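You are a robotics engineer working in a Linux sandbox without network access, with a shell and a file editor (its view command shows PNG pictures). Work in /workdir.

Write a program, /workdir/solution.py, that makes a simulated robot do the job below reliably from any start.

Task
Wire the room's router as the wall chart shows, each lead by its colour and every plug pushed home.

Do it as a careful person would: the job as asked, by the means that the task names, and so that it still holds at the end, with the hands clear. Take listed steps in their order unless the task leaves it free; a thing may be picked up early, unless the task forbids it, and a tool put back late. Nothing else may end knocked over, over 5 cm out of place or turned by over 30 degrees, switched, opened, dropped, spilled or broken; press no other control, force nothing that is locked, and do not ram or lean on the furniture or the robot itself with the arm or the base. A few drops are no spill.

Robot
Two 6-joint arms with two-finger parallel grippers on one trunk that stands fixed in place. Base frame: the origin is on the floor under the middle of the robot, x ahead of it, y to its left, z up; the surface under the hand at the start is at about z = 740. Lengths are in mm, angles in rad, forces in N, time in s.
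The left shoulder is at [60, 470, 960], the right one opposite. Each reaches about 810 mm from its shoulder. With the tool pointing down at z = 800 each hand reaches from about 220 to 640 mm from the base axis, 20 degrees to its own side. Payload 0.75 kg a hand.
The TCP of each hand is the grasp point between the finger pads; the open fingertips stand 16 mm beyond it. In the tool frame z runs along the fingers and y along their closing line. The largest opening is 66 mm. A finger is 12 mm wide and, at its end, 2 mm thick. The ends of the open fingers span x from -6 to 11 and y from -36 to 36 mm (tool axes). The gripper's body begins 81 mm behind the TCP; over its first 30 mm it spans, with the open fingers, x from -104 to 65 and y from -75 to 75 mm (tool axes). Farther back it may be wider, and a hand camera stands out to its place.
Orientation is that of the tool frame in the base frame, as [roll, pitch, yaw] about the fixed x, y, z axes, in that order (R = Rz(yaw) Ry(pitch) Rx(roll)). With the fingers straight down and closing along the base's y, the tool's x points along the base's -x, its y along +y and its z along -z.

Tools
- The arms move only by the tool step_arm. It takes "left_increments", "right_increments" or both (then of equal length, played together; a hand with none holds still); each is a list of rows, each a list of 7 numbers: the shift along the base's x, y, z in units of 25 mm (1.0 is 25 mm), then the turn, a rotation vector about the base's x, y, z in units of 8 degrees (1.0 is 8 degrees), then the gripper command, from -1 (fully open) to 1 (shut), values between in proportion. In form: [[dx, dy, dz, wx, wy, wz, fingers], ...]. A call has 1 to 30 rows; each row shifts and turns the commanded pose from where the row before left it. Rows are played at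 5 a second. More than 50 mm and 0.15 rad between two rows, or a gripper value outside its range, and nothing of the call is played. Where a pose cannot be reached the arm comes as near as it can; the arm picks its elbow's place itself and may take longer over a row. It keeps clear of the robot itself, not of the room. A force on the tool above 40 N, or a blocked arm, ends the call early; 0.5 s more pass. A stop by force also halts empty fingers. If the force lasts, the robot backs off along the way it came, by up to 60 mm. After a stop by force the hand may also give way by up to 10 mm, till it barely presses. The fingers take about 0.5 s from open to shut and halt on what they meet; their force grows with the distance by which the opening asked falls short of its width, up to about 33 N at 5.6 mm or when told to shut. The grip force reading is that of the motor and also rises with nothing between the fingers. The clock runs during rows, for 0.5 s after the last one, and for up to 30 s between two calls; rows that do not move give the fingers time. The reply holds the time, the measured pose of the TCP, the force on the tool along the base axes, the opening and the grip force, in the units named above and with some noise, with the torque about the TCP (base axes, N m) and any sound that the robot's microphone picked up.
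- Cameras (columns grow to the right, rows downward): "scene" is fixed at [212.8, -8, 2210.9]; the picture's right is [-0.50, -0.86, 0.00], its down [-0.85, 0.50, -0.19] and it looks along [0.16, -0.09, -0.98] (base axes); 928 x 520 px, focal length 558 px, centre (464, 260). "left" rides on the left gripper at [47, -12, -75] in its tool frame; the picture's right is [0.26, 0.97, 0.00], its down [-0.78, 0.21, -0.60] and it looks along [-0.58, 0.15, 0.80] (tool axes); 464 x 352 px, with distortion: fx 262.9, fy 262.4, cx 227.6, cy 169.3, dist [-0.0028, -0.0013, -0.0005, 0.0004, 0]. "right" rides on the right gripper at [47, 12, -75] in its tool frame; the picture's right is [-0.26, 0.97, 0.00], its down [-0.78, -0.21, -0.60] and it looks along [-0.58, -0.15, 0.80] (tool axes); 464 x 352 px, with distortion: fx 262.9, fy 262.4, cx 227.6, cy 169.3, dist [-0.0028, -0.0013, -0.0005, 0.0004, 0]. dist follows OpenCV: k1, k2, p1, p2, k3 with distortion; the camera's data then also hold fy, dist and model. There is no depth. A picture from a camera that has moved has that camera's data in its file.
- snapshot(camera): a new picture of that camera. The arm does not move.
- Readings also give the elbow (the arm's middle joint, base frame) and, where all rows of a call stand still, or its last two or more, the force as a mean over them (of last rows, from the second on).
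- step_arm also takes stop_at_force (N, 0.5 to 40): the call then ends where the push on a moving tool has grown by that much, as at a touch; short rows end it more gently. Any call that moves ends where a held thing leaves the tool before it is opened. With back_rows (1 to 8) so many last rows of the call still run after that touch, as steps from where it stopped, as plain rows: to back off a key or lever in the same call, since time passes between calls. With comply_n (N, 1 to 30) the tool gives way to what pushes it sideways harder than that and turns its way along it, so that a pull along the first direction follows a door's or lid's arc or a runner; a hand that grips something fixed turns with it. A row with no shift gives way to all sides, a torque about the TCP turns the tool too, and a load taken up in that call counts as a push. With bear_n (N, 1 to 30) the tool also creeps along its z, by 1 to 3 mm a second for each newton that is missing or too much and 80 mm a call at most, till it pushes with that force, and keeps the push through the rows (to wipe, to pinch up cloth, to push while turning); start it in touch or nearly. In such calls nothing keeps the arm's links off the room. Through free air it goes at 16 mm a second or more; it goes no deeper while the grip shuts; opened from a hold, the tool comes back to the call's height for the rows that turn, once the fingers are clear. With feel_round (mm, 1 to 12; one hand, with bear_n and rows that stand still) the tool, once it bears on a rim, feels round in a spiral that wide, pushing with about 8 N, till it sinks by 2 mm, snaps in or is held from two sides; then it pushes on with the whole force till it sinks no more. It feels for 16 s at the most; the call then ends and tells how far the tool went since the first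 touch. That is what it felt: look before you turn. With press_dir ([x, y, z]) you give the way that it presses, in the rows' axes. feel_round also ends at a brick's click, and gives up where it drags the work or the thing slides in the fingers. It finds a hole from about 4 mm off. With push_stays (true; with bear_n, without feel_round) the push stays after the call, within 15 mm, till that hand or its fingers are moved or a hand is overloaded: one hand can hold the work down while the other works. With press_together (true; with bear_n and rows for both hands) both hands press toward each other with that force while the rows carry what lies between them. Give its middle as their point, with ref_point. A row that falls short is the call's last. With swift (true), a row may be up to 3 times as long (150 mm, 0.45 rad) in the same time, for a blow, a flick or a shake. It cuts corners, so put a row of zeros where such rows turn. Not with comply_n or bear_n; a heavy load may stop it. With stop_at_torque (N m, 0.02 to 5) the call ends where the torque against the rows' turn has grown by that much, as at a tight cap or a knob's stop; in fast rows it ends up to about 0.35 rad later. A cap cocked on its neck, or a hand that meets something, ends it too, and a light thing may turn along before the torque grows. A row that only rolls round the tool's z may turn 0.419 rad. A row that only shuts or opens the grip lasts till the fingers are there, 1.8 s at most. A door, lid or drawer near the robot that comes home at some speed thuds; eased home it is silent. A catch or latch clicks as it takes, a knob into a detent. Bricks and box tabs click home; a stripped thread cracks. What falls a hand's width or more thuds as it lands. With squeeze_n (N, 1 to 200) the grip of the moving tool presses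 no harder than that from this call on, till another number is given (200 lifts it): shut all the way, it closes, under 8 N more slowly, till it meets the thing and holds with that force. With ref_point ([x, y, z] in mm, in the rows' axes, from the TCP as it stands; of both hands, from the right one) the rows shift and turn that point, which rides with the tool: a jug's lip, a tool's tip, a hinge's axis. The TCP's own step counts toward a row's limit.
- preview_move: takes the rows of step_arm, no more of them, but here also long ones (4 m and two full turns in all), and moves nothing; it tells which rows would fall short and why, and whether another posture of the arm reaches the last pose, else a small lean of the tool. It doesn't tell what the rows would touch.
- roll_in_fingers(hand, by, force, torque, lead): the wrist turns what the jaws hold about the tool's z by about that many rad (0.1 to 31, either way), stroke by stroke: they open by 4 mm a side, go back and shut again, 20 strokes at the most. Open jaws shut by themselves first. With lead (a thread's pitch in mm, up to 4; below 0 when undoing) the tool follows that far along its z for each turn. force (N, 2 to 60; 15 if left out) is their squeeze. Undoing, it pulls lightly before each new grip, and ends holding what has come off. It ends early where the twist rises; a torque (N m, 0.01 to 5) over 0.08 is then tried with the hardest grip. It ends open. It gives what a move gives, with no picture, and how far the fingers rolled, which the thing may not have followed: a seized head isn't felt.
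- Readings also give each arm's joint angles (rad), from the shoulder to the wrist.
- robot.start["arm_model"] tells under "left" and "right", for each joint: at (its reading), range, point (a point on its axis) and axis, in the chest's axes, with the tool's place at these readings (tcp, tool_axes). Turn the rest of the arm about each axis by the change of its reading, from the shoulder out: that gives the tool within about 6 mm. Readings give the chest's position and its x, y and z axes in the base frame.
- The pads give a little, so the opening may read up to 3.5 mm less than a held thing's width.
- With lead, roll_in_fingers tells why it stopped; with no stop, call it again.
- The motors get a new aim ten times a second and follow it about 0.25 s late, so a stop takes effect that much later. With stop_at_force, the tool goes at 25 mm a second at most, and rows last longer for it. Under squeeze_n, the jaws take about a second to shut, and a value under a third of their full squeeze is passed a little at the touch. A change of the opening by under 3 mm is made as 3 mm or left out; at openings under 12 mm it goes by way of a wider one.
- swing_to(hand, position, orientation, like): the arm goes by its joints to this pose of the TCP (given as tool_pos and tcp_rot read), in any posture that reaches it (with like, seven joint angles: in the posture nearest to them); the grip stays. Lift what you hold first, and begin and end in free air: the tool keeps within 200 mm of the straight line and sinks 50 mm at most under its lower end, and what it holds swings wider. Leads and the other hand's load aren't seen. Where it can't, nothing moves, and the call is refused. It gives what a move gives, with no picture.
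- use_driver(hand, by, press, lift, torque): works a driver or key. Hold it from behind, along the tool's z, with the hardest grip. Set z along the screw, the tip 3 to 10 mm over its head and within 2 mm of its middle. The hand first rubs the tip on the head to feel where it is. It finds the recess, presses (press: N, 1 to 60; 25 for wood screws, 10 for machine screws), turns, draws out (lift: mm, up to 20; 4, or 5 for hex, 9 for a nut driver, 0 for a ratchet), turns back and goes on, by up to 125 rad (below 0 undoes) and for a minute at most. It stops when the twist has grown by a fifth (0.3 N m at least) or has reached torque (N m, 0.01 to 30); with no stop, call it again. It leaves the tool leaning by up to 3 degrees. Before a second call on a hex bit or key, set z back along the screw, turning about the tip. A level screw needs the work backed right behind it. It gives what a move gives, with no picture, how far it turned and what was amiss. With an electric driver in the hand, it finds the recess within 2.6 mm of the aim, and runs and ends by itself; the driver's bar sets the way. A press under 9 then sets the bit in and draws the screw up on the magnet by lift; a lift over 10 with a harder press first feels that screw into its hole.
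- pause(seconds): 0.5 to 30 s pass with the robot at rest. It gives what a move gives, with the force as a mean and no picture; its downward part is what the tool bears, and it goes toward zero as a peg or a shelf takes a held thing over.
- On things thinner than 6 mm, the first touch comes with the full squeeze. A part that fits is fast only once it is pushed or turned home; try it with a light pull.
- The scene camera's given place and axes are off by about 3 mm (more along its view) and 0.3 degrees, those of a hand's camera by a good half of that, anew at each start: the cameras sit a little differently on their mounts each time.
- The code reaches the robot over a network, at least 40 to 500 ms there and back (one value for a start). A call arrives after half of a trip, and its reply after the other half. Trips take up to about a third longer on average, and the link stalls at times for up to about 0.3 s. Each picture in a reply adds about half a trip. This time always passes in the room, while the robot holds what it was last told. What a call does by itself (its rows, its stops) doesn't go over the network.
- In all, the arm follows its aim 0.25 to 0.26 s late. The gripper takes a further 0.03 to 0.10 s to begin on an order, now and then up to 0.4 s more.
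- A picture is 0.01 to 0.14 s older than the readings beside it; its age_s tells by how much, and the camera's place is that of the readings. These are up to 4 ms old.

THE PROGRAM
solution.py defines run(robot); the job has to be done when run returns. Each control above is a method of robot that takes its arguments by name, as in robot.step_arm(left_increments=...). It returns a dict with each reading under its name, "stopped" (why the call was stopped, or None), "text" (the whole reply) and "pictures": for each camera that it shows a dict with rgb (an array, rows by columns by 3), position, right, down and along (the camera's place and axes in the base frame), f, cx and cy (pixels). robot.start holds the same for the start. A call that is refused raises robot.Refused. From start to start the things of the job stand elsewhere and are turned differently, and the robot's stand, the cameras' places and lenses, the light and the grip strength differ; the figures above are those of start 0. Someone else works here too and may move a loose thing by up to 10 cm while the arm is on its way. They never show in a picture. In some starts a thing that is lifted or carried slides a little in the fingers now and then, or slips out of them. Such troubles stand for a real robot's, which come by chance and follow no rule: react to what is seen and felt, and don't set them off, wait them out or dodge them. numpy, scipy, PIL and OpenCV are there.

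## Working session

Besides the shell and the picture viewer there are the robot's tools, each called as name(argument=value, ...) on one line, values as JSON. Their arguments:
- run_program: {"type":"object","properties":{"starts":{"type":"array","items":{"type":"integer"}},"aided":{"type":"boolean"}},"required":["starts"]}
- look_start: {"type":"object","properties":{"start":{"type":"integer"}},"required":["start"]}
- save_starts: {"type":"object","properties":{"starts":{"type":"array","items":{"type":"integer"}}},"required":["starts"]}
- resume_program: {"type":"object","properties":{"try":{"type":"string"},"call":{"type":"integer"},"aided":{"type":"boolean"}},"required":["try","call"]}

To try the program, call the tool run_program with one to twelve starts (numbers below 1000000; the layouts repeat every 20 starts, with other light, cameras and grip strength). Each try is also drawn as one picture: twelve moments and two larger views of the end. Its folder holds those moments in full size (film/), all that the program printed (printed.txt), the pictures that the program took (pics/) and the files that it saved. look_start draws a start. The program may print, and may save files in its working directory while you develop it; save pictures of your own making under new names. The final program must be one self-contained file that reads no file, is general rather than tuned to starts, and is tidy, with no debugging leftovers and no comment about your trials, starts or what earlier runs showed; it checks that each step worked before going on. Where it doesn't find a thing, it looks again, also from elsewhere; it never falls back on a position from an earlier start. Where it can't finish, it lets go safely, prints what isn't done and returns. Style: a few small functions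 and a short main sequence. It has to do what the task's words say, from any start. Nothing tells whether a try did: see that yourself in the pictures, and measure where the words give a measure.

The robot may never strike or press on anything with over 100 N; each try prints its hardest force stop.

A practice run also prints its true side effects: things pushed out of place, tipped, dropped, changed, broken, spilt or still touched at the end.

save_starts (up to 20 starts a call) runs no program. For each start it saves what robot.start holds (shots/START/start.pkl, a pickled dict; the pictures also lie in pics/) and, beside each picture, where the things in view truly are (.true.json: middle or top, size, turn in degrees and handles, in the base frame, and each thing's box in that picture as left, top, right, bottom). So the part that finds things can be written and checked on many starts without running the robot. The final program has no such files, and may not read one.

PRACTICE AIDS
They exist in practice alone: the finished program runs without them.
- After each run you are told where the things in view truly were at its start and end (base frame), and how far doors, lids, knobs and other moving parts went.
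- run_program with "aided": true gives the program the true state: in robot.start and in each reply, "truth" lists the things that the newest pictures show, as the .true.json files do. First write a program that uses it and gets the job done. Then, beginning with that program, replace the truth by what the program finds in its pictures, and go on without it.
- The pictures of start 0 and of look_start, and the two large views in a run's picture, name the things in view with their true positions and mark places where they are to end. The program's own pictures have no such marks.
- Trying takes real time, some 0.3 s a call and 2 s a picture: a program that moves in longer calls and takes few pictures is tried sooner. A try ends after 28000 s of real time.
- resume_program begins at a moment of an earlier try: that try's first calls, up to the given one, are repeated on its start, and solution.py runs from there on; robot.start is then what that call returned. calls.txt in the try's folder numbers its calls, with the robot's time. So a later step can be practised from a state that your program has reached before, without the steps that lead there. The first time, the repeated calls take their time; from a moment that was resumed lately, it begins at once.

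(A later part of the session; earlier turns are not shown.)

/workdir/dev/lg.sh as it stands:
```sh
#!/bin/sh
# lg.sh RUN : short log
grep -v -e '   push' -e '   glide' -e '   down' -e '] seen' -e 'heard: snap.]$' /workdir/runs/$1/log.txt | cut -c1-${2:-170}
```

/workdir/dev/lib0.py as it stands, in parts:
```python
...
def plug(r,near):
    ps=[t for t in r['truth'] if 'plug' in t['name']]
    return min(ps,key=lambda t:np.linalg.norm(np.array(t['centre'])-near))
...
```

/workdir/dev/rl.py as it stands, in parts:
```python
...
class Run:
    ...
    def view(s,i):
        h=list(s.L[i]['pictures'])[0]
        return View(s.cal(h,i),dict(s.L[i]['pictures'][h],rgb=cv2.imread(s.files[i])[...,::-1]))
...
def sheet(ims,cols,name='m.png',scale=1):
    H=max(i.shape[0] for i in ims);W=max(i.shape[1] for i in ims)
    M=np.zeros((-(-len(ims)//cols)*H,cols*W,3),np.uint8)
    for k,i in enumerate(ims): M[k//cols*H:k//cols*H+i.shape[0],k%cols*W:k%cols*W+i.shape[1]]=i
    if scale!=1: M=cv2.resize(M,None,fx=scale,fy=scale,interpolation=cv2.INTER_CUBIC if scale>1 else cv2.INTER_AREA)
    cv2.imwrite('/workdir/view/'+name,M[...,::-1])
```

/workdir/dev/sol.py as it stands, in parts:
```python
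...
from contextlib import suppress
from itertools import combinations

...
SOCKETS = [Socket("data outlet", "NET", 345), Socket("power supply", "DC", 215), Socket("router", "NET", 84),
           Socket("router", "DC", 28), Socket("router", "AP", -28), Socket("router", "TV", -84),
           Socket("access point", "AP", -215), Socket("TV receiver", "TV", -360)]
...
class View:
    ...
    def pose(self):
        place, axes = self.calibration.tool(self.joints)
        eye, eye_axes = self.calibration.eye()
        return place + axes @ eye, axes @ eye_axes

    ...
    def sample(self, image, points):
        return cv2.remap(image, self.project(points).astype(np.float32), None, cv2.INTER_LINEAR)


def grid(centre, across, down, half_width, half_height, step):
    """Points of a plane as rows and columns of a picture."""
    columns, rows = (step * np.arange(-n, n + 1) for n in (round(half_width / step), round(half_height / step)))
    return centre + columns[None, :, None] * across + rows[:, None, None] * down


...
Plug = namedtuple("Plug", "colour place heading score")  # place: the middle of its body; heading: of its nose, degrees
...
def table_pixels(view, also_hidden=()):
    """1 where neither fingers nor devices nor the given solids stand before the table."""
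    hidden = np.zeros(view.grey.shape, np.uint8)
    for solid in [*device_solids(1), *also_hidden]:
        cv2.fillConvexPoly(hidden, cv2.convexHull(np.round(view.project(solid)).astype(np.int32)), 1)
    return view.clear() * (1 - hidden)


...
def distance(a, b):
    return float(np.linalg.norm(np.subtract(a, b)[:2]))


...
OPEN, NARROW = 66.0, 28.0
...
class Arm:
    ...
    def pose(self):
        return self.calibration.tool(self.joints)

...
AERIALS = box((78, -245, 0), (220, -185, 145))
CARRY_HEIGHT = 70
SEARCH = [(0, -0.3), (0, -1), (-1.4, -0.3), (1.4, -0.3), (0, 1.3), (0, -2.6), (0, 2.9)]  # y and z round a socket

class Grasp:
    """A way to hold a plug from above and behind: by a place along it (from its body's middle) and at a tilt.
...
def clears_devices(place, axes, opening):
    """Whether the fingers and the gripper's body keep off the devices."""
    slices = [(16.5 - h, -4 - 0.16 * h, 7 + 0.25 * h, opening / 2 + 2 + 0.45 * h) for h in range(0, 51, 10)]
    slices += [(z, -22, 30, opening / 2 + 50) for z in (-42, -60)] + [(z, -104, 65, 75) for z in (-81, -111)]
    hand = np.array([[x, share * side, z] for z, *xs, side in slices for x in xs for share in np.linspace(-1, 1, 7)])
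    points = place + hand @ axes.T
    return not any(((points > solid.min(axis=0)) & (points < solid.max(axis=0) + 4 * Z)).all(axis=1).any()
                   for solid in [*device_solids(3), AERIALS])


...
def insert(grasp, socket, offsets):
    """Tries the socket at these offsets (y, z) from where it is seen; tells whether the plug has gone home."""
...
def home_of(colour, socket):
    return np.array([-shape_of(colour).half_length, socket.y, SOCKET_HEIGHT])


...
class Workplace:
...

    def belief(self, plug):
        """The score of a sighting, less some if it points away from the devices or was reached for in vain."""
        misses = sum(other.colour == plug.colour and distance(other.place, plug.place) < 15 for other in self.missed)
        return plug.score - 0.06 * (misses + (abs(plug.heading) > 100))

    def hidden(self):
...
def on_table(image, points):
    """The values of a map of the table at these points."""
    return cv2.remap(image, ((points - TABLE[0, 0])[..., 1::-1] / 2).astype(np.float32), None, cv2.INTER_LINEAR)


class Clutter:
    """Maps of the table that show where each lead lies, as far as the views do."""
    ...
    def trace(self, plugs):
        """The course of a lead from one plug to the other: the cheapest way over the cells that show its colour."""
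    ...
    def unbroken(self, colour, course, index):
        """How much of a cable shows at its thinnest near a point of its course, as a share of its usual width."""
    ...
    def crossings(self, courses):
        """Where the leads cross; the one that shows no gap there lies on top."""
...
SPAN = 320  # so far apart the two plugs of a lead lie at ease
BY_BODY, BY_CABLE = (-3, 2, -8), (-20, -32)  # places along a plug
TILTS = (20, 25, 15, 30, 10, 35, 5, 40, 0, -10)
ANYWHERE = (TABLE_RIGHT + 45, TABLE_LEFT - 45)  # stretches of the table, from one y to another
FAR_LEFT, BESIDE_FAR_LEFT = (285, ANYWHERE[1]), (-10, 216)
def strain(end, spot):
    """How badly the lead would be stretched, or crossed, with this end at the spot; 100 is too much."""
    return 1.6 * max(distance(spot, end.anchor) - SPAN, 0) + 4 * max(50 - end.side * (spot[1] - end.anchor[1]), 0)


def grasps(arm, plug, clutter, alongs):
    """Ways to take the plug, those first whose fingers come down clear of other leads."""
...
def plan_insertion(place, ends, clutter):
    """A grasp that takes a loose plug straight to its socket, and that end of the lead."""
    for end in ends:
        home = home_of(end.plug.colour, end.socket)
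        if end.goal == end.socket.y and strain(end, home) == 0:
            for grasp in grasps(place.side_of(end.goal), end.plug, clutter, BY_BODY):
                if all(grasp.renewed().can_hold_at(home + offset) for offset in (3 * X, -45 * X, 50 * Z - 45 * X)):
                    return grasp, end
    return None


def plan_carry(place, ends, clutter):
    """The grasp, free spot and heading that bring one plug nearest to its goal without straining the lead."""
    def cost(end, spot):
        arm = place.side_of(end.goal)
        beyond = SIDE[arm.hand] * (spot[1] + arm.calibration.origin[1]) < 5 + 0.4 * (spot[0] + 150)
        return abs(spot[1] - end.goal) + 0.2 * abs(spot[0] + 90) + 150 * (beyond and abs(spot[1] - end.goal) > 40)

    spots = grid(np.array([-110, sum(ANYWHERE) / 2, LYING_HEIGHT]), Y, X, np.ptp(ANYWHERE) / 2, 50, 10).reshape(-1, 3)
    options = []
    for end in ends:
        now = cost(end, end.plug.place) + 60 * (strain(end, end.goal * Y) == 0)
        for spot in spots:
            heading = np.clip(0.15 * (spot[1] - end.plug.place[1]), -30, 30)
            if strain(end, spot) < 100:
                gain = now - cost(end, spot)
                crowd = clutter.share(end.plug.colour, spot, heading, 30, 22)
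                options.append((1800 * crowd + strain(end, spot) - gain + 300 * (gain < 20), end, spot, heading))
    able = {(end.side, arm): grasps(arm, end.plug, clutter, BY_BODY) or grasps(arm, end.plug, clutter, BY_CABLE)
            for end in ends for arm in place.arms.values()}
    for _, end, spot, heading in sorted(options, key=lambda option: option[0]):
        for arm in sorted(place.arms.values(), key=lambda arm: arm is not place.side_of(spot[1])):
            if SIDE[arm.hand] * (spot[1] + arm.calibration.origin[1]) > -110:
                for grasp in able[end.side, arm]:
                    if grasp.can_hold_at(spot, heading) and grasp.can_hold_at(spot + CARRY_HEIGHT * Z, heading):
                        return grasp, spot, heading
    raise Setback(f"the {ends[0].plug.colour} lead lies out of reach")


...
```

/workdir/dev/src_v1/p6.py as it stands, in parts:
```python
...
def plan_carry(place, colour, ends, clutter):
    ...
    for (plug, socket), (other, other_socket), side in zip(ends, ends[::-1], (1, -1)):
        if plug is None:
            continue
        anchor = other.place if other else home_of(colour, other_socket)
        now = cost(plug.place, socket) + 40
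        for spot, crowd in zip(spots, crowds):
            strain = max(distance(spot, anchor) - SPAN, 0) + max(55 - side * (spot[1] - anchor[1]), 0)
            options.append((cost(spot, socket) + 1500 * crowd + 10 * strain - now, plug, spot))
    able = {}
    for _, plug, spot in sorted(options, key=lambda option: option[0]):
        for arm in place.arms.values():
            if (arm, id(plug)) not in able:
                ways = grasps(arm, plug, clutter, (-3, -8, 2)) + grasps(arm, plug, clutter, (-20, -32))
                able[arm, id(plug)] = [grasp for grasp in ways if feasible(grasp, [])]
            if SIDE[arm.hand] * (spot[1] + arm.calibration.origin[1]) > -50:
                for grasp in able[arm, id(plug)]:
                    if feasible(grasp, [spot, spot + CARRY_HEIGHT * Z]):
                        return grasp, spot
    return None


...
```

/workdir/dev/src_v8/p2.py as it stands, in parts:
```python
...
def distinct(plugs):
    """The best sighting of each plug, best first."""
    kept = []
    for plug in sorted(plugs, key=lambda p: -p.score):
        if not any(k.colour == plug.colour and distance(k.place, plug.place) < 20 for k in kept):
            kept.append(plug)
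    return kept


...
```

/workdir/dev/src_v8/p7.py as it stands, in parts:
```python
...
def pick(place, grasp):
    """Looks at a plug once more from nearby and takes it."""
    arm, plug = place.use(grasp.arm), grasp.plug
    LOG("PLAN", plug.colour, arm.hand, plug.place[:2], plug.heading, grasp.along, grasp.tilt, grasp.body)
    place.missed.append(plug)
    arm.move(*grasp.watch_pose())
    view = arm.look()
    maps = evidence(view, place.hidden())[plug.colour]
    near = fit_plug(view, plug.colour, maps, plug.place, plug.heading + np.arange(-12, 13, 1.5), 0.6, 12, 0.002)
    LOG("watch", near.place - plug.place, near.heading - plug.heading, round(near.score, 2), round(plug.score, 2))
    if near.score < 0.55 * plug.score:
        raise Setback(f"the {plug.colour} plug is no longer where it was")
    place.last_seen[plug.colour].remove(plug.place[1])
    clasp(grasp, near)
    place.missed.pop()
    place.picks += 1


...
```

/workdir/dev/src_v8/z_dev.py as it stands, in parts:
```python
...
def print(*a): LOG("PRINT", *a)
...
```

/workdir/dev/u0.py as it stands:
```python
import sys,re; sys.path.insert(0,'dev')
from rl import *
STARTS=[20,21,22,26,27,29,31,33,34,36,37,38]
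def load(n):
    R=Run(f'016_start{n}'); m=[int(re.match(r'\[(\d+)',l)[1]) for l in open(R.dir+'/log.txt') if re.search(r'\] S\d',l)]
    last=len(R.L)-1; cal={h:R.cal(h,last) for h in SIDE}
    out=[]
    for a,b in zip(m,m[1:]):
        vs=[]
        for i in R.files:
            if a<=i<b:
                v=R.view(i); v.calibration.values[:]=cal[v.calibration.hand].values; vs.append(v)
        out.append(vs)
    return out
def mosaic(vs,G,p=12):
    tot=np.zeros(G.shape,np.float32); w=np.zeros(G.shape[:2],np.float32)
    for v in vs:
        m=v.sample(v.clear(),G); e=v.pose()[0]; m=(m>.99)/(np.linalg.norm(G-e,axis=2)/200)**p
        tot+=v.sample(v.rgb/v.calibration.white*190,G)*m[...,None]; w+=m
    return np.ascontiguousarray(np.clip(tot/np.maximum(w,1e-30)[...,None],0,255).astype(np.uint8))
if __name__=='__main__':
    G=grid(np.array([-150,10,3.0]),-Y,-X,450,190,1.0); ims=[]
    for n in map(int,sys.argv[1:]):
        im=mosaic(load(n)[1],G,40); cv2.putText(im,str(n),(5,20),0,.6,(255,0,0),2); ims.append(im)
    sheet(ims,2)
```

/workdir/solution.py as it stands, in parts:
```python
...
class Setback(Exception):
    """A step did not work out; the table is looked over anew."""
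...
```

View /workdir/view/s.png

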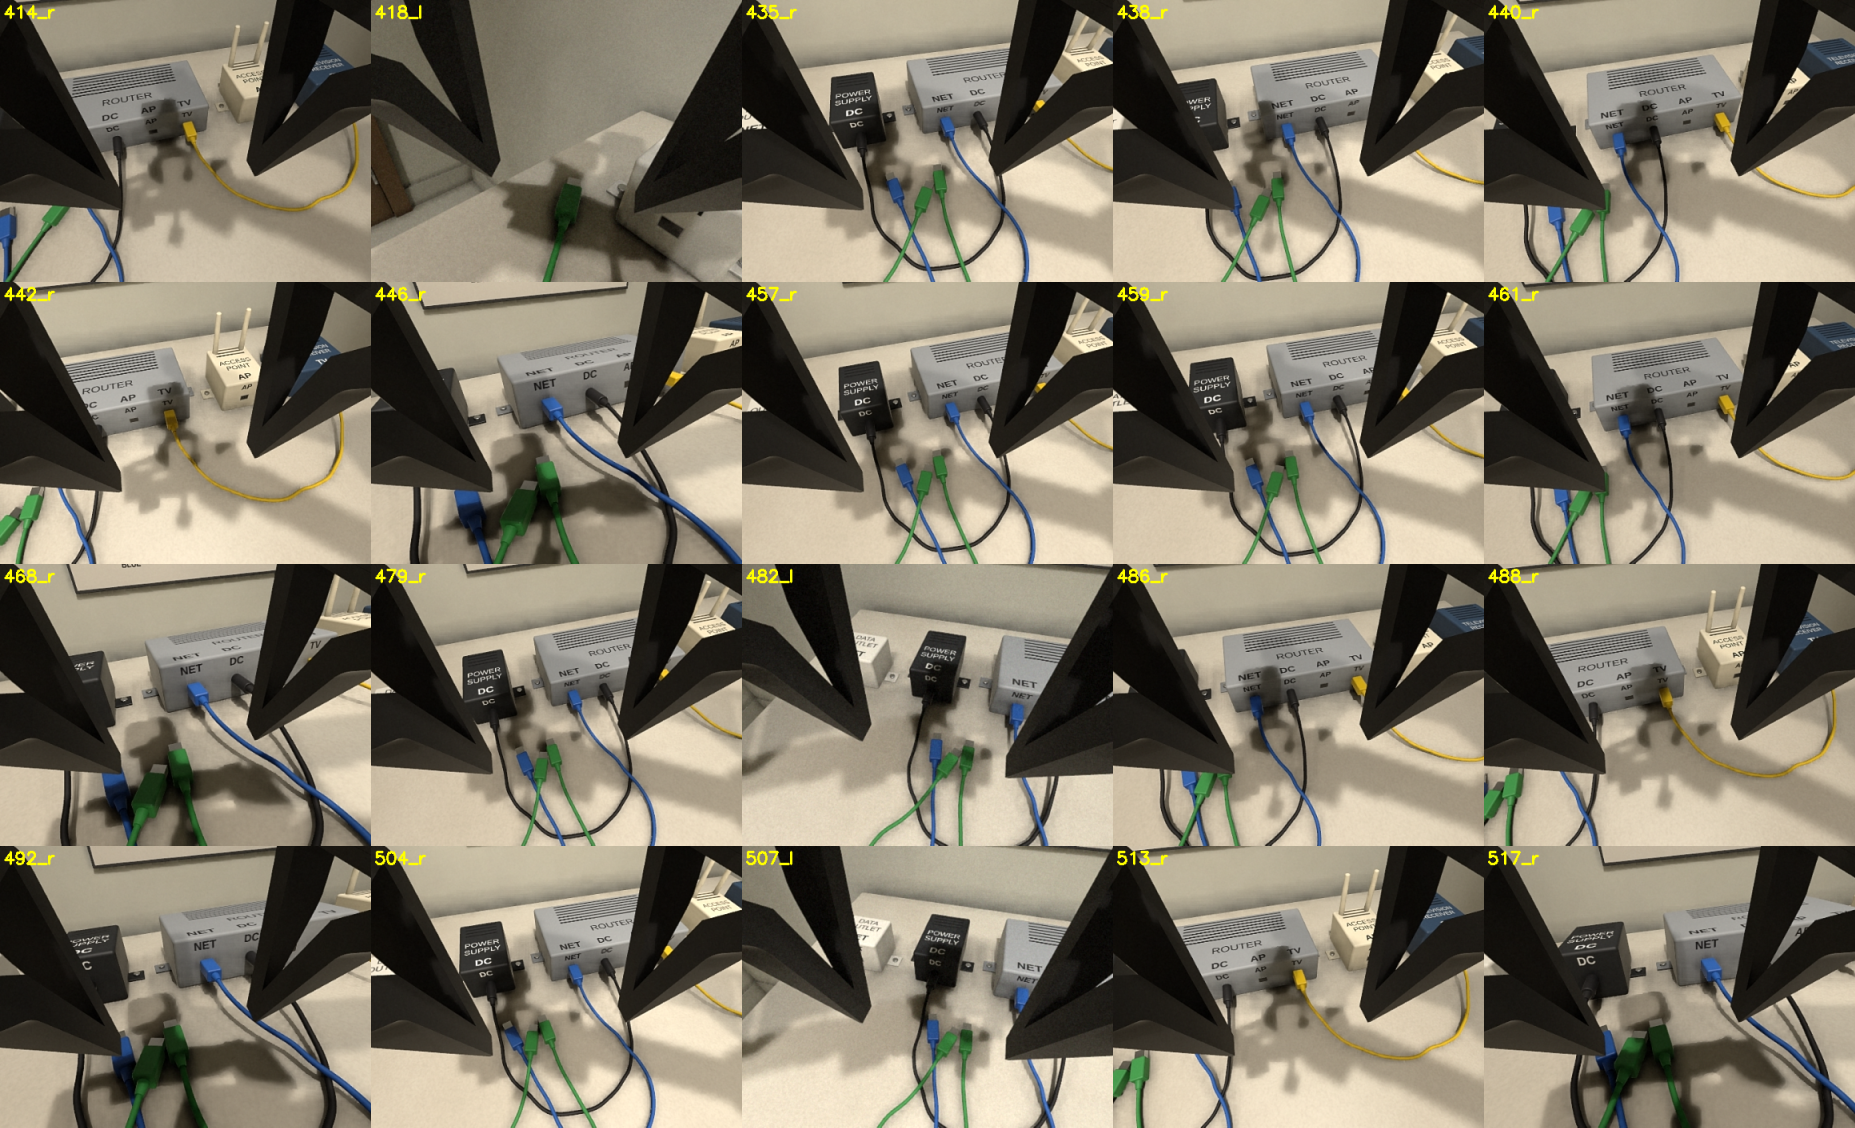

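```bash
cd /workdir && python - <<'E'
def sub(f,a,b):
    s=open(f).read(); assert s.count(a)==1,(f,a,s.count(a)); open(f,'w').write(s.replace(a,b))
sub('src/p5.py',"-4 - 0.16 * h","-4 - 0.28 * h")
sub('src/p7.py','''    """How badly the lead would be stretched, or crossed, with this end at the spot; 100 is too much."""
    return 1.6 * max(distance(spot, end.anchor) - SPAN, 0) + 4 * max(50 - end.side * (spot[1] - end.anchor[1]), 0)
''','''    """How badly the lead would be stretched, bunched or crossed with this end at the spot; 100 is too much."""
    apart, aside = distance(spot, end.anchor), end.side * (spot[1] - end.anchor[1])
    return 1.6 * max(apart - SPAN, 0) + 10 * max(44 - apart, 0) + 4 * max(50 - aside, 0)
''')
sub('src/p6.py','''    def belief(self, plug):
        """The score of a sighting, less some if it points away from the devices or was reached for in vain."""
        misses = sum(other.colour == plug.colour and distance(other.place, plug.place) < 15 for other in self.missed)
        return plug.score - 0.06 * (misses + (abs(plug.heading) > 100))
''','''    def misses(self, plug):
        """How often a plug was reached for in vain at this place."""
        return sum(other.colour == plug.colour and distance(other.place, plug.place) < 15 for other in self.missed)

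    def belief(self, plug):
        """The score of a sighting, less some if it points away from the devices or could not be taken."""
        return plug.score - 0.06 * (self.misses(plug) + (abs(plug.heading) > 100))

    def holds(self, plug):
        """Where to take a plug, by choice and at need: by its body, but by its cable after every two misses."""
        return (BY_CABLE, BY_BODY) if self.misses(plug) % 3 == 2 else (BY_BODY, BY_CABLE)
''')
sub('src/p7.py','''BY_BODY, BY_CABLE = (-3, 2, -8), (-20, -32)  # places along a plug
''','')
sub('src/p5.py','''CARRY_HEIGHT = 70
''','''BY_BODY, BY_CABLE = (-3, 2, -8), (-20, -32)  # places along a plug
CARRY_HEIGHT = 70
''')
sub('src/p7.py','''        if end.goal == end.socket.y and strain(end, home) == 0:
''','''        if end.goal == end.socket.y and strain(end, home) == 0 and place.holds(end.plug)[0] == BY_BODY:
''')
sub('src/p7.py','''    able = {(end.side, arm): grasps(arm, end.plug, clutter, BY_BODY) or grasps(arm, end.plug, clutter, BY_CABLE)
            for end in ends for arm in place.arms.values()}
''','''    able = {}
    for end, arm in product(ends, place.arms.values()):
        by_choice, at_need = (grasps(arm, end.plug, clutter, alongs) for alongs in place.holds(end.plug))
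        able[end.side, arm] = by_choice or at_need
''')
sub('src/p1.py',"from itertools import combinations","from itertools import combinations, product")
E
sh dev/build.sh; python - <<'E'
import sys; sys.path.insert(0,'/workdir/dev')
from sol import *
class A:  # nominal arm
    pass
for col in ('blue','black'):
  for s in SOCKETS[:3]+SOCKETS[-2:]:
    home=home_of(col,s); p=Plug(col,home,0,1)
    print(col,s.device,'insert',[t for t in sorted(TILTS) if clears_devices(*Grasp(None,p,-2,t).pose(home+3*X),NARROW)],'check',[t for t in sorted(TILTS) if clears_devices(*Grasp(None,p,-3,t).pose(home),NARROW)])
E
```

```text
blue data outlet insert [10, 15, 20, 25, 30, 35, 40] check [5, 10, 15, 20, 25, 30, 35, 40]
blue power supply insert [10, 15, 20, 25, 30, 35, 40] check [5, 10, 15, 20, 25, 30, 35, 40]
blue router insert [10, 15, 20, 25, 30, 35, 40] check [5, 10, 15, 20, 25, 30, 35, 40]
blue access point insert [10, 15, 20, 25, 30, 35, 40] check [10, 15, 20, 25, 30, 35, 40]
blue TV receiver insert [10, 15, 20, 25, 30, 35, 40] check [5, 10, 15, 20, 25, 30, 35, 40]
black data outlet insert [10, 15, 20, 25, 30, 35, 40] check [5, 10, 15, 20, 25, 30, 35, 40]
black power supply insert [10, 15, 20, 25, 30, 35, 40] check [5, 10, 15, 20, 25, 30, 35, 40]
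black router insert [10, 15, 20, 25, 30, 35, 40] check [5, 10, 15, 20, 25, 30, 35, 40]
black access point insert [10, 15, 20, 25, 30, 35, 40] check [10, 15, 20, 25, 30, 35, 40]
black TV receiver insert [10, 15, 20, 25, 30, 35, 40] check [5, 10, 15, 20, 25, 30, 35, 40]
```

```bash
cd /workdir && python - <<'E'
def sub(f,a,b):
    s=open(f).read(); assert s.count(a)==1,(f,a,s.count(a)); open(f,'w').write(s.replace(a,b))
sub('src/p2.py','''        if not any(k.colour == plug.colour and distance(k.place, plug.place) < 20 for k in kept):
            kept.append(plug)
    return kept
''','''        if not any(same(other, plug) for other in kept):
            kept.append(plug)
    return kept


def same(a, b):
    """Whether two sightings are of one plug."""
    return a.colour == b.colour and distance(a.place, b.place) < 20
''')
sub('src/p6.py',"sum(other.colour == plug.colour and distance(other.place, plug.place) < 15 for other in self.missed)","sum(same(other, plug) for other in self.missed)")
sub('src/p7.py',"    place.missed.pop()\n","    place.missed = [other for other in place.missed if not same(other, plug)]\n")
E
sh dev/build.sh; cat >> solution.py <<'E'

_clasp = clasp; _N = [0]
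def clasp(grasp, plug):
    if plug.place[2] < 15:
        _N[0] += 1
        if _N[0] % 7 in (2, 3): raise Setback("INJECTED miss")
    return _clasp(grasp, plug)
E
```

```text
(no output)
```

run_program(starts=[2038,2019,2000,2008,2007,2016], aided=true)

```text
start 2038: the program ran to its end; ended at 1491 s after 912 calls; force stops 0; side effects: none; picture: runs/027_start2038/film.png
truly, at the start (base frame, mm): blue lead middle [278.0, -218.0, 744.0]; blue plug middle [399.0, -141.0, 747.0], turned -79.0 degrees; blue plug middle [401.0, -261.0, 747.0], turned -81.0 degrees; black lead middle [287.0, -14.0, 743.0]; black plug middle [398.0, 65.0, 747.0], turned -81.0 degrees; black plug middle [417.0, -54.0, 747.0], turned -81.0 degrees; green lead middle [302.0, 239.0, 743.0]; green plug middle [438.0, 258.0, 747.0], turned -108.0 degrees; green plug middle [401.0, 144.0, 747.0], turned -108.0 degrees; yellow lead middle [277.0, -348.0, 744.0]; yellow plug middle [402.0, -338.0, 747.0], turned -120.0 degrees; yellow plug middle [373.0, -465.0, 747.0], turned -117.0 degrees
truly, at the end (base frame, mm): blue lead middle [402.0, 148.0, 755.0]; blue plug middle [512.0, 280.0, 768.0], turned -90.0 degrees; blue plug middle [511.0, 19.0, 768.0], turned -90.0 degrees; black lead middle [393.0, 58.0, 752.0]; black plug middle [510.0, 150.0, 768.0], turned -90.0 degrees; green lead middle [392.0, -189.0, 752.0]; green plug middle [511.0, -93.0, 768.0], turned -90.0 degrees; green plug middle [511.0, -280.0, 768.0], turned -90.0 degrees; yellow lead middle [405.0, -287.0, 752.0]; yellow plug middle [511.0, -149.0, 768.0], turned -90.0 degrees; yellow plug middle [511.0, -425.0, 768.0], turned -90.0 degrees
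snaps 8 pokes 9 plans 28 prints 12 exc 0 calls 912

start 2019: the program ran to its end; ended at 1356 s after 823 calls; force stops 0; side effects: none; picture: runs/027_start2019/film.png
truly, at the start (base frame, mm): blue lead middle [332.0, -289.0, 743.0]; blue plug middle [450.0, -218.0, 747.0], turned -85.0 degrees; blue plug middle [461.0, -337.0, 747.0], turned -85.0 degrees; black lead middle [344.0, -30.0, 743.0]; black plug middle [480.0, -18.0, 747.0], turned -111.0 degrees; black plug middle [436.0, -130.0, 747.0], turned -111.0 degrees; green lead middle [374.0, 284.0, 742.0]; green plug middle [509.0, 259.0, 747.0], turned -127.0 degrees; green plug middle [437.0, 162.0, 747.0], turned -127.0 degrees; yellow lead middle [333.0, -499.0, 743.0]; yellow plug middle [411.0, -386.0, 747.0], turned -60.0 degrees; yellow plug middle [470.0, -490.0, 747.0], turned -60.0 degrees
truly, at the end (base frame, mm): blue lead middle [403.0, 51.0, 753.0]; blue plug middle [512.0, 180.0, 768.0], turned -90.0 degrees; blue plug middle [511.0, -81.0, 768.0], turned -90.0 degrees; black lead middle [393.0, -45.0, 752.0]; black plug middle [510.0, 50.0, 768.0], turned -90.0 degrees; black plug middle [510.0, -137.0, 768.0], turned -90.0 degrees; green lead middle [392.0, -287.0, 753.0]; green plug middle [510.0, -194.0, 769.0], turned -88.0 degrees; green plug middle [511.0, -380.0, 768.0], turned -90.0 degrees; yellow lead middle [405.0, -386.0, 752.0]; yellow plug middle [511.0, -249.0, 768.0], turned -90.0 degrees; yellow plug middle [511.0, -525.0, 768.0], turned -90.0 degrees
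snaps 8 pokes 9 plans 22 prints 6 exc 0 calls 823

start 2000: the program ran to its end; ended at 1610 s after 857 calls; force stops 0; side effects: none; picture: runs/027_start2000/film.png
truly, at the start (base frame, mm): blue lead middle [310.0, -274.0, 744.0]; blue plug middle [447.0, -223.0, 747.0], turned -88.0 degrees; blue plug middle [419.0, -339.0, 747.0], turned -92.0 degrees; black lead middle [329.0, -70.0, 743.0]; black plug middle [457.0, -27.0, 747.0], turned -98.0 degrees; black plug middle [441.0, -146.0, 747.0], turned -98.0 degrees; green lead middle [362.0, 180.0, 743.0]; green plug middle [492.0, 225.0, 747.0], turned -97.0 degrees; green plug middle [478.0, 106.0, 747.0], turned -97.0 degrees; yellow lead middle [282.0, -398.0, 744.0]; yellow plug middle [405.0, -387.0, 747.0], turned -116.0 degrees; yellow plug middle [388.0, -503.0, 747.0], turned -115.0 degrees
truly, at the end (base frame, mm): blue lead middle [402.0, 49.0, 754.0]; blue plug middle [512.0, 180.0, 768.0], turned -90.0 degrees; blue plug middle [511.0, -81.0, 768.0], turned -90.0 degrees; black lead middle [393.0, -44.0, 752.0]; black plug middle [510.0, 50.0, 768.0], turned -89.0 degrees; black plug middle [510.0, -137.0, 768.0], turned -90.0 degrees; green lead middle [393.0, -285.0, 752.0]; green plug middle [512.0, -193.0, 768.0], turned -90.0 degrees; green plug middle [512.0, -380.0, 768.0], turned -90.0 degrees; yellow lead middle [405.0, -386.0, 752.0]; yellow plug middle [512.0, -249.0, 768.0], turned -90.0 degrees; yellow plug middle [512.0, -525.0, 768.0], turned -90.0 degrees
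snaps 8 pokes 12 plans 22 prints 7 exc 0 calls 857

start 2008: the program ran to its end; ended at 1688 s after 895 calls; force stops 0; side effects: none; picture: runs/027_start2008/film.png
truly, at the start (base frame, mm): blue lead middle [352.0, -252.0, 743.0]; blue plug middle [442.0, -148.0, 747.0], turned -67.0 degrees; blue plug middle [489.0, -259.0, 747.0], turned -67.0 degrees; black lead middle [254.0, -23.0, 743.0]; black plug middle [353.0, 68.0, 747.0], turned -74.0 degrees; black plug middle [387.0, -47.0, 747.0], turned -74.0 degrees; green lead middle [312.0, 206.0, 743.0]; green plug middle [385.0, 322.0, 747.0], turned -58.0 degrees; green plug middle [449.0, 221.0, 747.0], turned -58.0 degrees; yellow lead middle [263.0, -412.0, 743.0]; yellow plug middle [377.0, -334.0, 747.0], turned -81.0 degrees; yellow plug middle [395.0, -452.0, 747.0], turned -81.0 degrees
truly, at the end (base frame, mm): blue lead middle [402.0, 149.0, 755.0]; blue plug middle [512.0, 280.0, 768.0], turned -90.0 degrees; blue plug middle [511.0, 19.0, 768.0], turned -90.0 degrees; black lead middle [393.0, 58.0, 752.0]; black plug middle [510.0, 150.0, 768.0], turned -90.0 degrees; green lead middle [392.0, -185.0, 753.0]; green plug middle [511.0, -93.0, 768.0], turned -90.0 degrees; green plug middle [511.0, -280.0, 768.0], turned -90.0 degrees; yellow lead middle [405.0, -287.0, 752.0]; yellow plug middle [511.0, -149.0, 768.0], turned -90.0 degrees; yellow plug middle [511.0, -425.0, 768.0], turned -90.0 degrees
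snaps 8 pokes 8 plans 26 prints 9 exc 0 calls 895

start 2007: the program ran to its end; ended at 3387 s after 2001 calls; force stops 2, the hardest at 40 N; side effects: none; picture: runs/027_start2007/film.png
truly, at the start (base frame, mm): blue lead middle [295.0, -171.0, 743.0]; blue plug middle [407.0, -92.0, 747.0], turned -81.0 degrees; blue plug middle [426.0, -210.0, 747.0], turned -81.0 degrees; black lead middle [311.0, 43.0, 744.0]; black plug middle [418.0, 119.0, 747.0], turned -84.0 degrees; black plug middle [444.0, 1.0, 747.0], turned -83.0 degrees; green lead middle [266.0, 156.0, 743.0]; green plug middle [403.0, 167.0, 747.0], turned -112.0 degrees; green plug middle [356.0, 52.0, 747.0], turned -111.0 degrees; yellow lead middle [359.0, -446.0, 743.0]; yellow plug middle [454.0, -347.0, 747.0], turned -70.0 degrees; yellow plug middle [495.0, -459.0, 747.0], turned -70.0 degrees
truly, at the end (base frame, mm): blue lead middle [401.0, 141.0, 754.0]; blue plug middle [512.0, 280.0, 768.0], turned -90.0 degrees; blue plug middle [413.0, 18.0, 761.0], turned 142.0 degrees; black lead middle [416.0, -2.0, 752.0]; black plug middle [450.0, -103.0, 747.0], turned 161.0 degrees; black plug middle [510.0, -37.0, 767.0], turned -90.0 degrees; green lead middle [399.0, -43.0, 753.0]; green plug middle [421.0, -60.0, 748.0], turned -177.0 degrees; green plug middle [473.0, -204.0, 750.0], turned -118.0 degrees; yellow lead middle [405.0, -286.0, 751.0]; yellow plug middle [511.0, -149.0, 768.0], turned -90.0 degrees; yellow plug middle [511.0, -425.0, 768.0], turned -91.0 degrees
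snaps 7 pokes 21 plans 52 prints 30 exc 1 calls 2001

start 2016: the program ran to its end; ended at 1533 s after 891 calls; force stops 0; side effects: none; picture: runs/027_start2016/film.png
truly, at the start (base frame, mm): blue lead middle [304.0, -274.0, 743.0]; blue plug middle [388.0, -165.0, 747.0], turned -63.0 degrees; blue plug middle [442.0, -272.0, 747.0], turned -63.0 degrees; black lead middle [390.0, 6.0, 743.0]; black plug middle [524.0, -14.0, 747.0], turned -124.0 degrees; black plug middle [457.0, -114.0, 747.0], turned -126.0 degrees; green lead middle [309.0, -16.0, 744.0]; green plug middle [387.0, 99.0, 747.0], turned -58.0 degrees; green plug middle [442.0, -1.0, 747.0], turned -58.0 degrees; yellow lead middle [320.0, -454.0, 743.0]; yellow plug middle [447.0, -403.0, 747.0], turned -94.0 degrees; yellow plug middle [438.0, -523.0, 747.0], turned -94.0 degrees
truly, at the end (base frame, mm): blue lead middle [402.0, 48.0, 754.0]; blue plug middle [512.0, 180.0, 768.0], turned -90.0 degrees; blue plug middle [512.0, -81.0, 768.0], turned -90.0 degrees; black lead middle [393.0, -44.0, 752.0]; black plug middle [510.0, 50.0, 768.0], turned -90.0 degrees; black plug middle [510.0, -137.0, 768.0], turned -90.0 degrees; green lead middle [393.0, -285.0, 753.0]; green plug middle [512.0, -193.0, 768.0], turned -90.0 degrees; green plug middle [512.0, -380.0, 768.0], turned -90.0 degrees; yellow lead middle [405.0, -387.0, 752.0]; yellow plug middle [512.0, -249.0, 768.0], turned -90.0 degrees; yellow plug middle [512.0, -525.0, 768.0], turned -90.0 degrees
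snaps 8 pokes 9 plans 26 prints 9 exc 0 calls 891
```

```bash
cd /workdir && cp dev/final_v1.py solution.py; sh dev/lg.sh 027_start2007 | grep -v '] watch\|] label\|] held\|] poke' | head -120 | cut -c1-200
```

```text
[18 27] cal [(([524.4, -67. , 740. ]), ([ 0.2, -0.2,  0.1, -1.5,  0.6, -0.1])), (([539.2, -65.8, 739.1]), ([ 1. ,  0.4, -0.4, -3.2, -3.1,  1.6]))]
[20 30] chart [(('blue', 'black', 'blue', 'black', 'green', 'yellow', 'green', 'yellow'), 40)]
[108 157] CROSS [457, 460, 464, 462] [('black', 'green', -1, [0.36, 0.76])]
[108 157] PART End(plug=Plug(colour='black', place=([-80.6,  65. ,   7. ]), heading=8, score=0.9037454724311829), socket=None, goal=-22.48218027871887, anchor=([-107.3,  
[109 189] PLAN black right [-80.6  65. ] 8 -3 20 [-2.4  0.  14.6]
[116 203] took 12.6 [-3.5  0.  12.3]
[116 203]    ->  [-60.  -22.5   7. ] -13
[142 240] CROSS [457, 460, 464, 464] [('black', 'green', -1, [0.31, 0.83])]
[142 240] PART End(plug=Plug(colour='black', place=([-105.1,  184.1,    7. ]), heading=16, score=0.9234342575073242), socket=None, goal=67.54626307903128, anchor=([-55.8,
[142 240] PLAN black left [-105.1  184.1] 16 -3 20 [-2.4  0.  14.6]
[144 256] PRINT INJECTED miss
[168 288] CROSS [459, 462, 462, 463] [('black', 'green', -1, [0.31, 0.83])]
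[168 288] PART End(plug=Plug(colour='black', place=([-104.7,  183.5,    7. ]), heading=16, score=0.9284773468971252), socket=None, goal=67.51790894396667, anchor=([-56.1,
[168 288] PLAN black left [-104.7  183.5] 16 -3 20 [-2.4  0.  14.6]
[170 307] PRINT INJECTED miss
[185 325] CROSS [458, 462, 464, 463] [('black', 'green', -1, [0.31, 0.83])]
[185 325] PART End(plug=Plug(colour='black', place=([-104.4,  183.8,    7. ]), heading=16, score=0.9278222322463989), socket=None, goal=67.51790894396667, anchor=([-56.2,
[186 337] PLAN black left [-104.4  183.8] 16 -20 20 [-18.4   0.   20.4]
[194 353] took 7.0 [-18.8  -0.   18.8]
[194 353]    ->  [-80.  107.5   7. ] -11
[220 389] CROSS [460, 461, 464, 463] [('green', 'black', 1, [0.91, 0.29])]
[229 413] PLAN green left [-122.5  232.4] -22 -3 20 [-2.4  0.  14.6]
[236 425] took 15.0 [-1.5 -0.  14.5]
[236 425]    ->  [-90.  357.5   7. ] 19
[253 451] PLAN green left [-169.8  114.6] -30 -3 20 [-1.2  0.  17.9]
[260 466] took 15.0 [ 1.9  0.  17.4]
[260 466]    ->  [-90.  287.5   7. ] 26
[291 513] CROSS [460, 457, 464, 463] [('black', 'green', -1, [0.44, 0.69]), ('green', 'black', -1, [0.76, 0.35])]
[291 513] PART End(plug=Plug(colour='green', place=([-87.6, 285.4,   7. ]), heading=28, score=0.893002986907959), socket=None, goal=68.95305295096139, anchor=([-91.9, 357
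[291 513] PLAN green left [-87.6 285.4] 28 -3 20 [-2.4  0.  14.6]
[298 537] took 15.0 [-1.8  0.  14.8]
[298 537]    ->  [-90.   67.5   7. ] -30
[326 579] CROSS [460, 459, 462, 463] [('black', 'green', -1, [0.5, 0.6])]
[326 579] PART End(plug=Plug(colour='black', place=([-96.4,  26.4,   7. ]), heading=-36, score=0.9238643646240234), socket=None, goal=-74.01391646333454, anchor=([-48.4, 
[326 579] PLAN black right [-96.4  26.4] -36 -3 20 [-2.4  0.  14.6]
[336 610] took 12.6 [-3.   0.  13.1]
[336 610]    ->  [-90.  -72.5   7. ] -15
[362 648] CROSS [461, 461, 462, 463] [('black', 'green', -1, [0.33, 0.76]), ('black', 'blue', 1, [0.76, 0.17])]
[362 648] PART End(plug=Plug(colour='black', place=([-44.3, 124.2,   7. ]), heading=2, score=0.9291473031044006), socket=None, goal=15.745043052674475, anchor=([-90.4, -7
[362 648] PLAN black left [-44.3 124.2] 2 -3 20 [-2.4  0.  14.6]
[364 665] PRINT INJECTED miss
[381 686] CROSS [460, 462, 461, 463] [('black', 'green', -1, [0.33, 0.76]), ('black', 'blue', 1, [0.75, 0.17])]
[381 686] PART End(plug=Plug(colour='black', place=([-44.7, 124. ,   7. ]), heading=2, score=0.9292294979095459), socket=None, goal=15.981780482365252, anchor=([-89.2, -7
[382 699] PLAN black left [-44.7 124. ] 2 -3 20 [-2.4  0.  14.6]
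[385 705] PRINT INJECTED miss
[385 705] WALK black
[410 748] PLAN black right [-89.8 -72. ] -20 -3 20 [-2.4  0.  14.6]
[419 764] took 12.8 [-0.7 -0.  13.6]
[419 764]    ->  Socket(device='router', word='DC', y=28) [-65.  28.   7.] 0
[441 804] TEXT ['stopped in row 11 (right hand): the arm was blocked; the commanded pose is now the measured one']
[447 811] seat router DC 15 [ 0.9 -0.2  0. ] 0 0.82
[454 825] PLAN black left [-45.2 125.3] -4 -20 20 [-18.4   0.   20.4]
[461 836] took 7.0 [-18.3  -0.   20.4]
[461 836]    ->  [-90.  217.5   7. ] 14
[474 856] PLAN black left [-86.5 217. ] 22 -3 20 [-2.4  0.  14.6]
[482 870] took 12.6 [-2.7  0.  13.6]
[482 870]    ->  Socket(device='power supply', word='DC', y=215) [-65. 215.   7.] 12
[511 921] seat power supply DC 15 [1.  0.6 0. ] 3 0.55
[511 921] WALK blue
[524 944] PLAN blue right [-118.2  -27.7] 8 -3 35 [-2.   0.  16.7]
[531 957] took 14.9 [-0.4  0.  15.6]
[531 957]    ->  [-90.  167.5   7. ] 29
[551 995] PLAN blue right [ -94.6 -138.3] -38 -3 20 [-2.4  0.  14.6]
[558 1007] took 15.0 [-2.5  0.  12.3]
[558 1007]    ->  [-90.  117.5   7. ] 30
[577 1043] PLAN blue left [-90.6 116.6] 34 -3 20 [-2.4  0.  14.6]
[579 1047] PRINT INJECTED miss
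[587 1057] PLAN blue left [-90.9 116.2] 34 -3 20 [-2.4  0.  14.6]
[589 1061] PRINT INJECTED miss
[597 1071] PLAN blue left [-93.1 162.4] 28 -3 20 [-2.4  0.  14.6]
[604 1084] took 15.0 [-2.5 -0.  13.4]
[604 1084]    ->  [-140.   237.5    7. ] 11
[619 1105] PLAN blue left [-89.3 117.7] 24 -20 20 [-18.4   0.   20.4]
[626 1119] PRINT the fingers are 14.8 mm apart, so the blue plug is not between them
[653 1157] PLAN blue left [-90.1 119.9] 22 -3 20 [-2.4  0.  14.6]
[660 1170] took 15.0 [-3.6 -0.  13. ]
[660 1170]    ->  Socket(device='router', word='NET', y=84) [-55.  84.   7.] -3
[682 1210] TEXT ['stopped in row 11 (left hand): the arm was blocked; the commanded pose is now the measured one']
[683 1212] TEXT ['stopped in row 12 (left hand): the arm was blocked; the commanded pose is now the measured one']
[683 1212] pushed 27 [ 9.4 -0.2  0.3] [ 2.3 -1.6  1.5] []
[705 1247] pushed 14 [ 3.1  0.2 -4.2] [-1.4 -2.  -0.4] []
[719 1271] pushed 21 [ 5.3 -0.  -2.6] [-4.9  1.6  0.3] []
[742 1312] TEXT ['stopped in row 11 (left hand): the arm was blocked; the commanded pose is now the measured one']
[748 1320] seat router NET 20 [-0.3 -0.2  0. ] 0 0.88
[752 1324] WALK yellow
[763 1340] PLAN yellow right [ -71.6 -282.7] 20 -3 15 [-2.3  0.  13.8]
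[770 1352] took 15.0 [-0.9 -0.  12.3]
[770 1352]    ->  Socket(device='router', word='TV', y=-84) [-55. -84.   7.] 30
[798 1402] seat router TV 15 [-0.3 -0.5  0. ] 0 0.83
[802 1408] PLAN yellow right [ -33.9 -375.3] -42 2 20 [ 2.3  0.  12.9]
[809 1421] took 15.1 [ 2.3  0.  11.1]
[809 1421]    ->  [ -90.  -172.5    7. ] 30
[827 1449] PLAN yellow right [ -79.6 -173.5] 16 -3 15 [-2.3  0.  13.8]
[829 1453] PRINT INJECTED miss
[846 1474] PLAN yellow right [ -79.9 -173.1] 16 -3 15 [-2.3  0.  13.8]
[848 1479] PRINT INJECTED miss
[865 1500] PLAN yellow right [ -80.  -173.3] 16 -20 20 [-18.4   0.   20.4]
[873 1515] took 7.2 [-17.1  -0.   20.3]
[873 1515]    ->  [-110.  -362.5    7. ] -28
[886 1536] PLAN yellow right [-108.7 -363.5] -52 -3 15 [-2.3  0.  13.8]
[894 1550] took 15.0 [-3.3  0.  10.9]
[894 1550]    ->  Socket(device='TV receiver', word='TV', y=-360) [ -55. -360.    7.] -30
[914 1582] pushed 14 [ 0.5  1.4 -2.6] [-8.   0.2  1. ] []
[936 1616] seat TV receiver TV 15 [-0.2 -0.4  0. ] 0 0.59
[936 1616] WALK green
[949 1641] PLAN green left [-88.3 355.5] 28 -3 20 [-2.4  0.  14.6]
[957 1654] took 15.1 [-1.5  0.  14.6]
[957 1654]    ->  [-110.   117.5    7. ] -30
[976 1690] PLAN green left [-92.6  65.6] -36 -8 30 [-4.8  0.  21.6]
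[984 1705] took 15.0 [-2.3 -0.  21.8]
[984 1705]    ->  [-140.   -42.5    7. ] -16
[988 1713] TEXT ['heard: pop']
[1057 1812] PLAN green right [-104.8  -83.3] -46 -3 20 [-1.2  0.  17.9]
[1066 1832] took 15.0 [-0.8  0.  17.5]
[1066 1832]    ->  Socket(device='access point', word='AP', y=-215) [ -55. -215.    7.] -30
[1089 1875] pushed 27 [10.6 -0.2  0.2] [-11.9  -2.6   5.4] []
[1119 1929] seat access point AP 15 [-0.9  0.   0. ] 0 0.81
[1129 1945] PLAN green right [-74.5 172.3] 50 -3 35 [-0.   0.  19.6]
[1132 1951] PRINT INJECTED miss
[1149 1973] PLAN green right [-73.5 171. ] 50 -3 35 [-0.   0.  19.6]
```

```bash
cd /workdir && grep -A50 "word='AP', y=-28" runs/027_start2019/log.txt | grep -v 'glide\|   down\|seen' | cut -c1-170 | head -40; python dev/depth.py 027 | head -8
```

```text
[647 1064]    ->  Socket(device='router', word='AP', y=-28) [-55. -38.   7.] 0
[659 1084] held [ 0.8 -0.3  0. ] 0.8
[662 1086] label [0.  0.1 0.1]
[667 1092] poke (0, -0.3) [ 2.8 -0.8 -0.4]
[668 1096]    push 14 [ 6.3 -0.4 -0.4] [-4.2 -1.7  0.1]
[669 1100]    push 21 [ 9.3 -0.6 -0.2] [-3.4 -2.4 -0.5]
[670 1103] TEXT ['heard: snap']
[670 1103]    push 24 [14.1 -0.6 -0. ] [-2.8 -0.1  0. ]
[671 1108]    push 27 [14.5 -0.4 -0.4] [-8.8 -2.7  4.8]
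[671 1108] pushed 24 [14.5 -0.4 -0.4] [-8.8 -2.7  4.8] ['heard: snap']
[677 1116] seat router AP 15 [-0.3 -0.5  0. ] 0 0.88
[683 1122] PLAN green right [ -98.7 -162. ] -20 -3 15 [-2.3  0.  13.8]
[686 1126] watch [-0.1  0.   0. ] 0.0 0.9 0.92
[691 1134] took 14.8 [-1.  -0.  13.9]
[691 1134]    ->  Socket(device='access point', word='AP', y=-215) [ -65. -215.    7.] -12
[702 1152] held [-1.7 -0.4  0. ] 0.84
[705 1154] label [ 0.  -0.1 -0. ]
[710 1161] poke (0, -0.3) [ 2.6 -0.1  0. ]
[711 1163]    push 14 [ 7.8 -0.5 -0. ] [-3.6  0.1  2.7]
[712 1166] TEXT ['heard: snap']
[712 1166]    push 21 [12.9 -0.7  0.2] [-4.6 -1.1  1. ]
[713 1170]    push 25 [13.9 -0.3 -0.4] [-11.   -1.1   7.1]
[713 1170] pushed 21 [13.9 -0.3 -0.4] [-11.   -1.1   7.1] ['heard: snap']
[719 1178] seat access point AP 15 [-1.3 -0.1  0. ] 0 0.88
[719 1178] WALK black
[719 1178] WALK blue
027_start2007 black 215 504 [0.0, 0.0, 0.0, 0.0, 0.0, -4.0]
027_start2019 green -28 670 [0.0, 1.0, 0.0, 0.0, 0.0, -1.0]
(False, 0) [(-1.0, 1), (0.0, 28), (1.0, 6)]
(False, 1) [(0.0, 9), (1.0, 26)]
(False, 2) [(0.0, 12), (1.0, 23)]
(False, 3) [(0.0, 16), (1.0, 19)]
(False, 4) [(0.0, 16), (1.0, 19)]
(False, 5) [(-1.0, 1), (0.0, 18), (1.0, 16)]
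```

```bash
cd /workdir && cat dev/rl.py; cat dev/u1.py | head -60
```

```text
# load a run: L = replies with pictures attached lazily
import sys,pickle,glob,os,json; sys.path.insert(0,'/workdir/dev')
from sol import *
np.set_printoptions(precision=1,suppress=True,linewidth=200)
class Run:
    def __init__(s,name):
        s.dir=f'/workdir/runs/{name}'; s.L=pickle.load(open(s.dir+'/log.pkl','rb'))
        fs=sorted((f for f in glob.glob(s.dir+'/pics/*.png') if not os.path.basename(f).startswith('000')),key=lambda f:int(os.path.basename(f).split('_')[0]))
        idx=[i for i,r in enumerate(s.L) if r['call'][0]=='snapshot']
        s.files=dict(zip(idx,fs)); s.n=(len(idx),len(fs))
    def start(s):
        if os.path.exists(s.dir+'/st.pkl'): return pickle.load(open(s.dir+'/st.pkl','rb'))
        n=int(s.dir.split('start')[-1])
        return pickle.load(open(f'/workdir/shots/{n%20}/start.pkl','rb'))
    def cal(s,h,i):
        r=s.L[[k for k in s.files if h in s.L[k]['pictures']][0]]
        k=[k for k in s.files if h in s.L[k]['pictures']][0]
        st=dict(s.L[k-1]); st['pictures']=r['pictures']
        c=Calibration(h,st); c.values[:]=s.L[min(i+1,len(s.L)-1)]['cal'][h]
        if 'white' in s.L[0]: c.white=s.L[min(i+1,len(s.L)-1)]['white'][h]
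        return c
    def view(s,i):
        h=list(s.L[i]['pictures'])[0]
        return View(s.cal(h,i),dict(s.L[i]['pictures'][h],rgb=cv2.imread(s.files[i])[...,::-1]))
def overlay(v,P,gain=True):
    im=np.ascontiguousarray(np.clip(v.rgb*220/np.percentile(v.rgb,97),0,255).astype(np.uint8))
    for p in P:
        for so in plug_solids(p.colour)[0]:
            cv2.polylines(im,[cv2.convexHull((v.project(p.place+so@turn(2,np.radians(p.heading)).T)*16).astype(np.int32))],True,(255,0,0),1,cv2.LINE_AA,4)
    im=np.ascontiguousarray(im[::-1,::-1])
    for p in P: cv2.putText(im,'%.2f'%p.score,tuple((np.array([463,351])-v.project(p.place)+[12,0]).astype(int)),0,.45,(255,0,255),1)
    return im
def sheet(ims,cols,name='m.png',scale=1):
    H=max(i.shape[0] for i in ims);W=max(i.shape[1] for i in ims)
    M=np.zeros((-(-len(ims)//cols)*H,cols*W,3),np.uint8)
    for k,i in enumerate(ims): M[k//cols*H:k//cols*H+i.shape[0],k%cols*W:k%cols*W+i.shape[1]]=i
    if scale!=1: M=cv2.resize(M,None,fx=scale,fy=scale,interpolation=cv2.INTER_CUBIC if scale>1 else cv2.INTER_AREA)
    cv2.imwrite('/workdir/view/'+name,M[...,::-1])
import sys,time; sys.path.insert(0,'dev')
from u0 import *
import sol
sol.LOG=print
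cache=pickle.load(open('dev/u1.pkl','rb'))
order=['green','black','blue','yellow']
for n in STARTS:
    vs=load(n)[1]
    plugs=[Plug(*p) for p in cache[n]]
    P={c:sorted([p for p in plugs if p.colour==c][:2],key=lambda p:-p.place[1]) for c in order}
    print(n,end=' '); e=plan_parting(order,P,Clutter(vs,[]))
    if e: print('     ',e)
```

```bash
cd /workdir && cat > dev/x1.py <<'E'
# every untangle survey of the given runs: crossings with the evidence for who is on top
import sys,re; sys.path.insert(0,'dev')
from rl import *
def surveys(name):
    R=Run(name); T=open(R.dir+'/log.txt').read().split('\n'); out=[]
    for k,l in enumerate(T):
        if '] CROSS' in l:
            n=int(l[1:].split()[0]); P={}
            for m in T[k::-1]:
                g=re.search(r'seen (\w+) \d+ (.*)',m)
                if g and g.group(1) not in P:
                    ps=[Plug(g.group(1),np.array([float(a),float(b),7.]),float(h),float(s)) for a,b,h,s in re.findall(r'\[ *(-?[\d.]+), +(-?[\d.]+)\]\), (-?[\d.]+), ([\d.]+)',g.group(2))]
                    P[g.group(1)]=sorted(ps[:2],key=lambda p:-p.place[1])
                if len(P)==4: break
            prev=max([int(m[1:].split()[0]) for m in T[:k] if re.search(r'\] (chart|watch|   down|PRINT|CROSS)',m)]+[0])
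            idx=[i for i in R.files if prev<i+1<=n and i+1>prev+1][-14:]
            out.append((name,n,R,idx,P))
    return out
if __name__=='__main__':
    name,n=sys.argv[1],int(sys.argv[2])
    _,n,R,idx,P=next(s for s in surveys(name) if s[1]==n)
    vs=[R.view(i) for i in idx]; C=Clutter(vs,[]); K={c:C.trace(P[c]) for c in ('green','black','blue','yellow')}
    cr=C.crossings(K); print(idx,cr)
    ims=[]
    for c in cr:
        p=K[c.upper][int(c.shares[0]*len(K[c.upper]))]
        for col in (c.upper,c.lower): print(col,C.unbroken(col,K[col],int(np.linalg.norm(K[col]-p,axis=1).argmin())))
        g=grid(p,-Y,-X,45,45,.3)
        for v in vs:
            if v.sample(table_pixels(v),g)[150,150]>.9: ims.append(np.clip(v.sample(v.rgb,g)*1.2,0,255).astype(np.uint8))
        ims.append((np.dstack([on_table(C.maps[k],g) for k in('black','green','blue')])*255).astype(np.uint8))
    sheet(ims,4)
E
python dev/x1.py 027_start2007 220
```

```text
[204, 206, 208, 210, 213, 215, 217, 219] [Crossing(upper='green', lower='black', sense=1, shares=(np.float64(0.9056603773584906), np.float64(0.2922374429223744)))]
green 0.6055569
black 0.47
```

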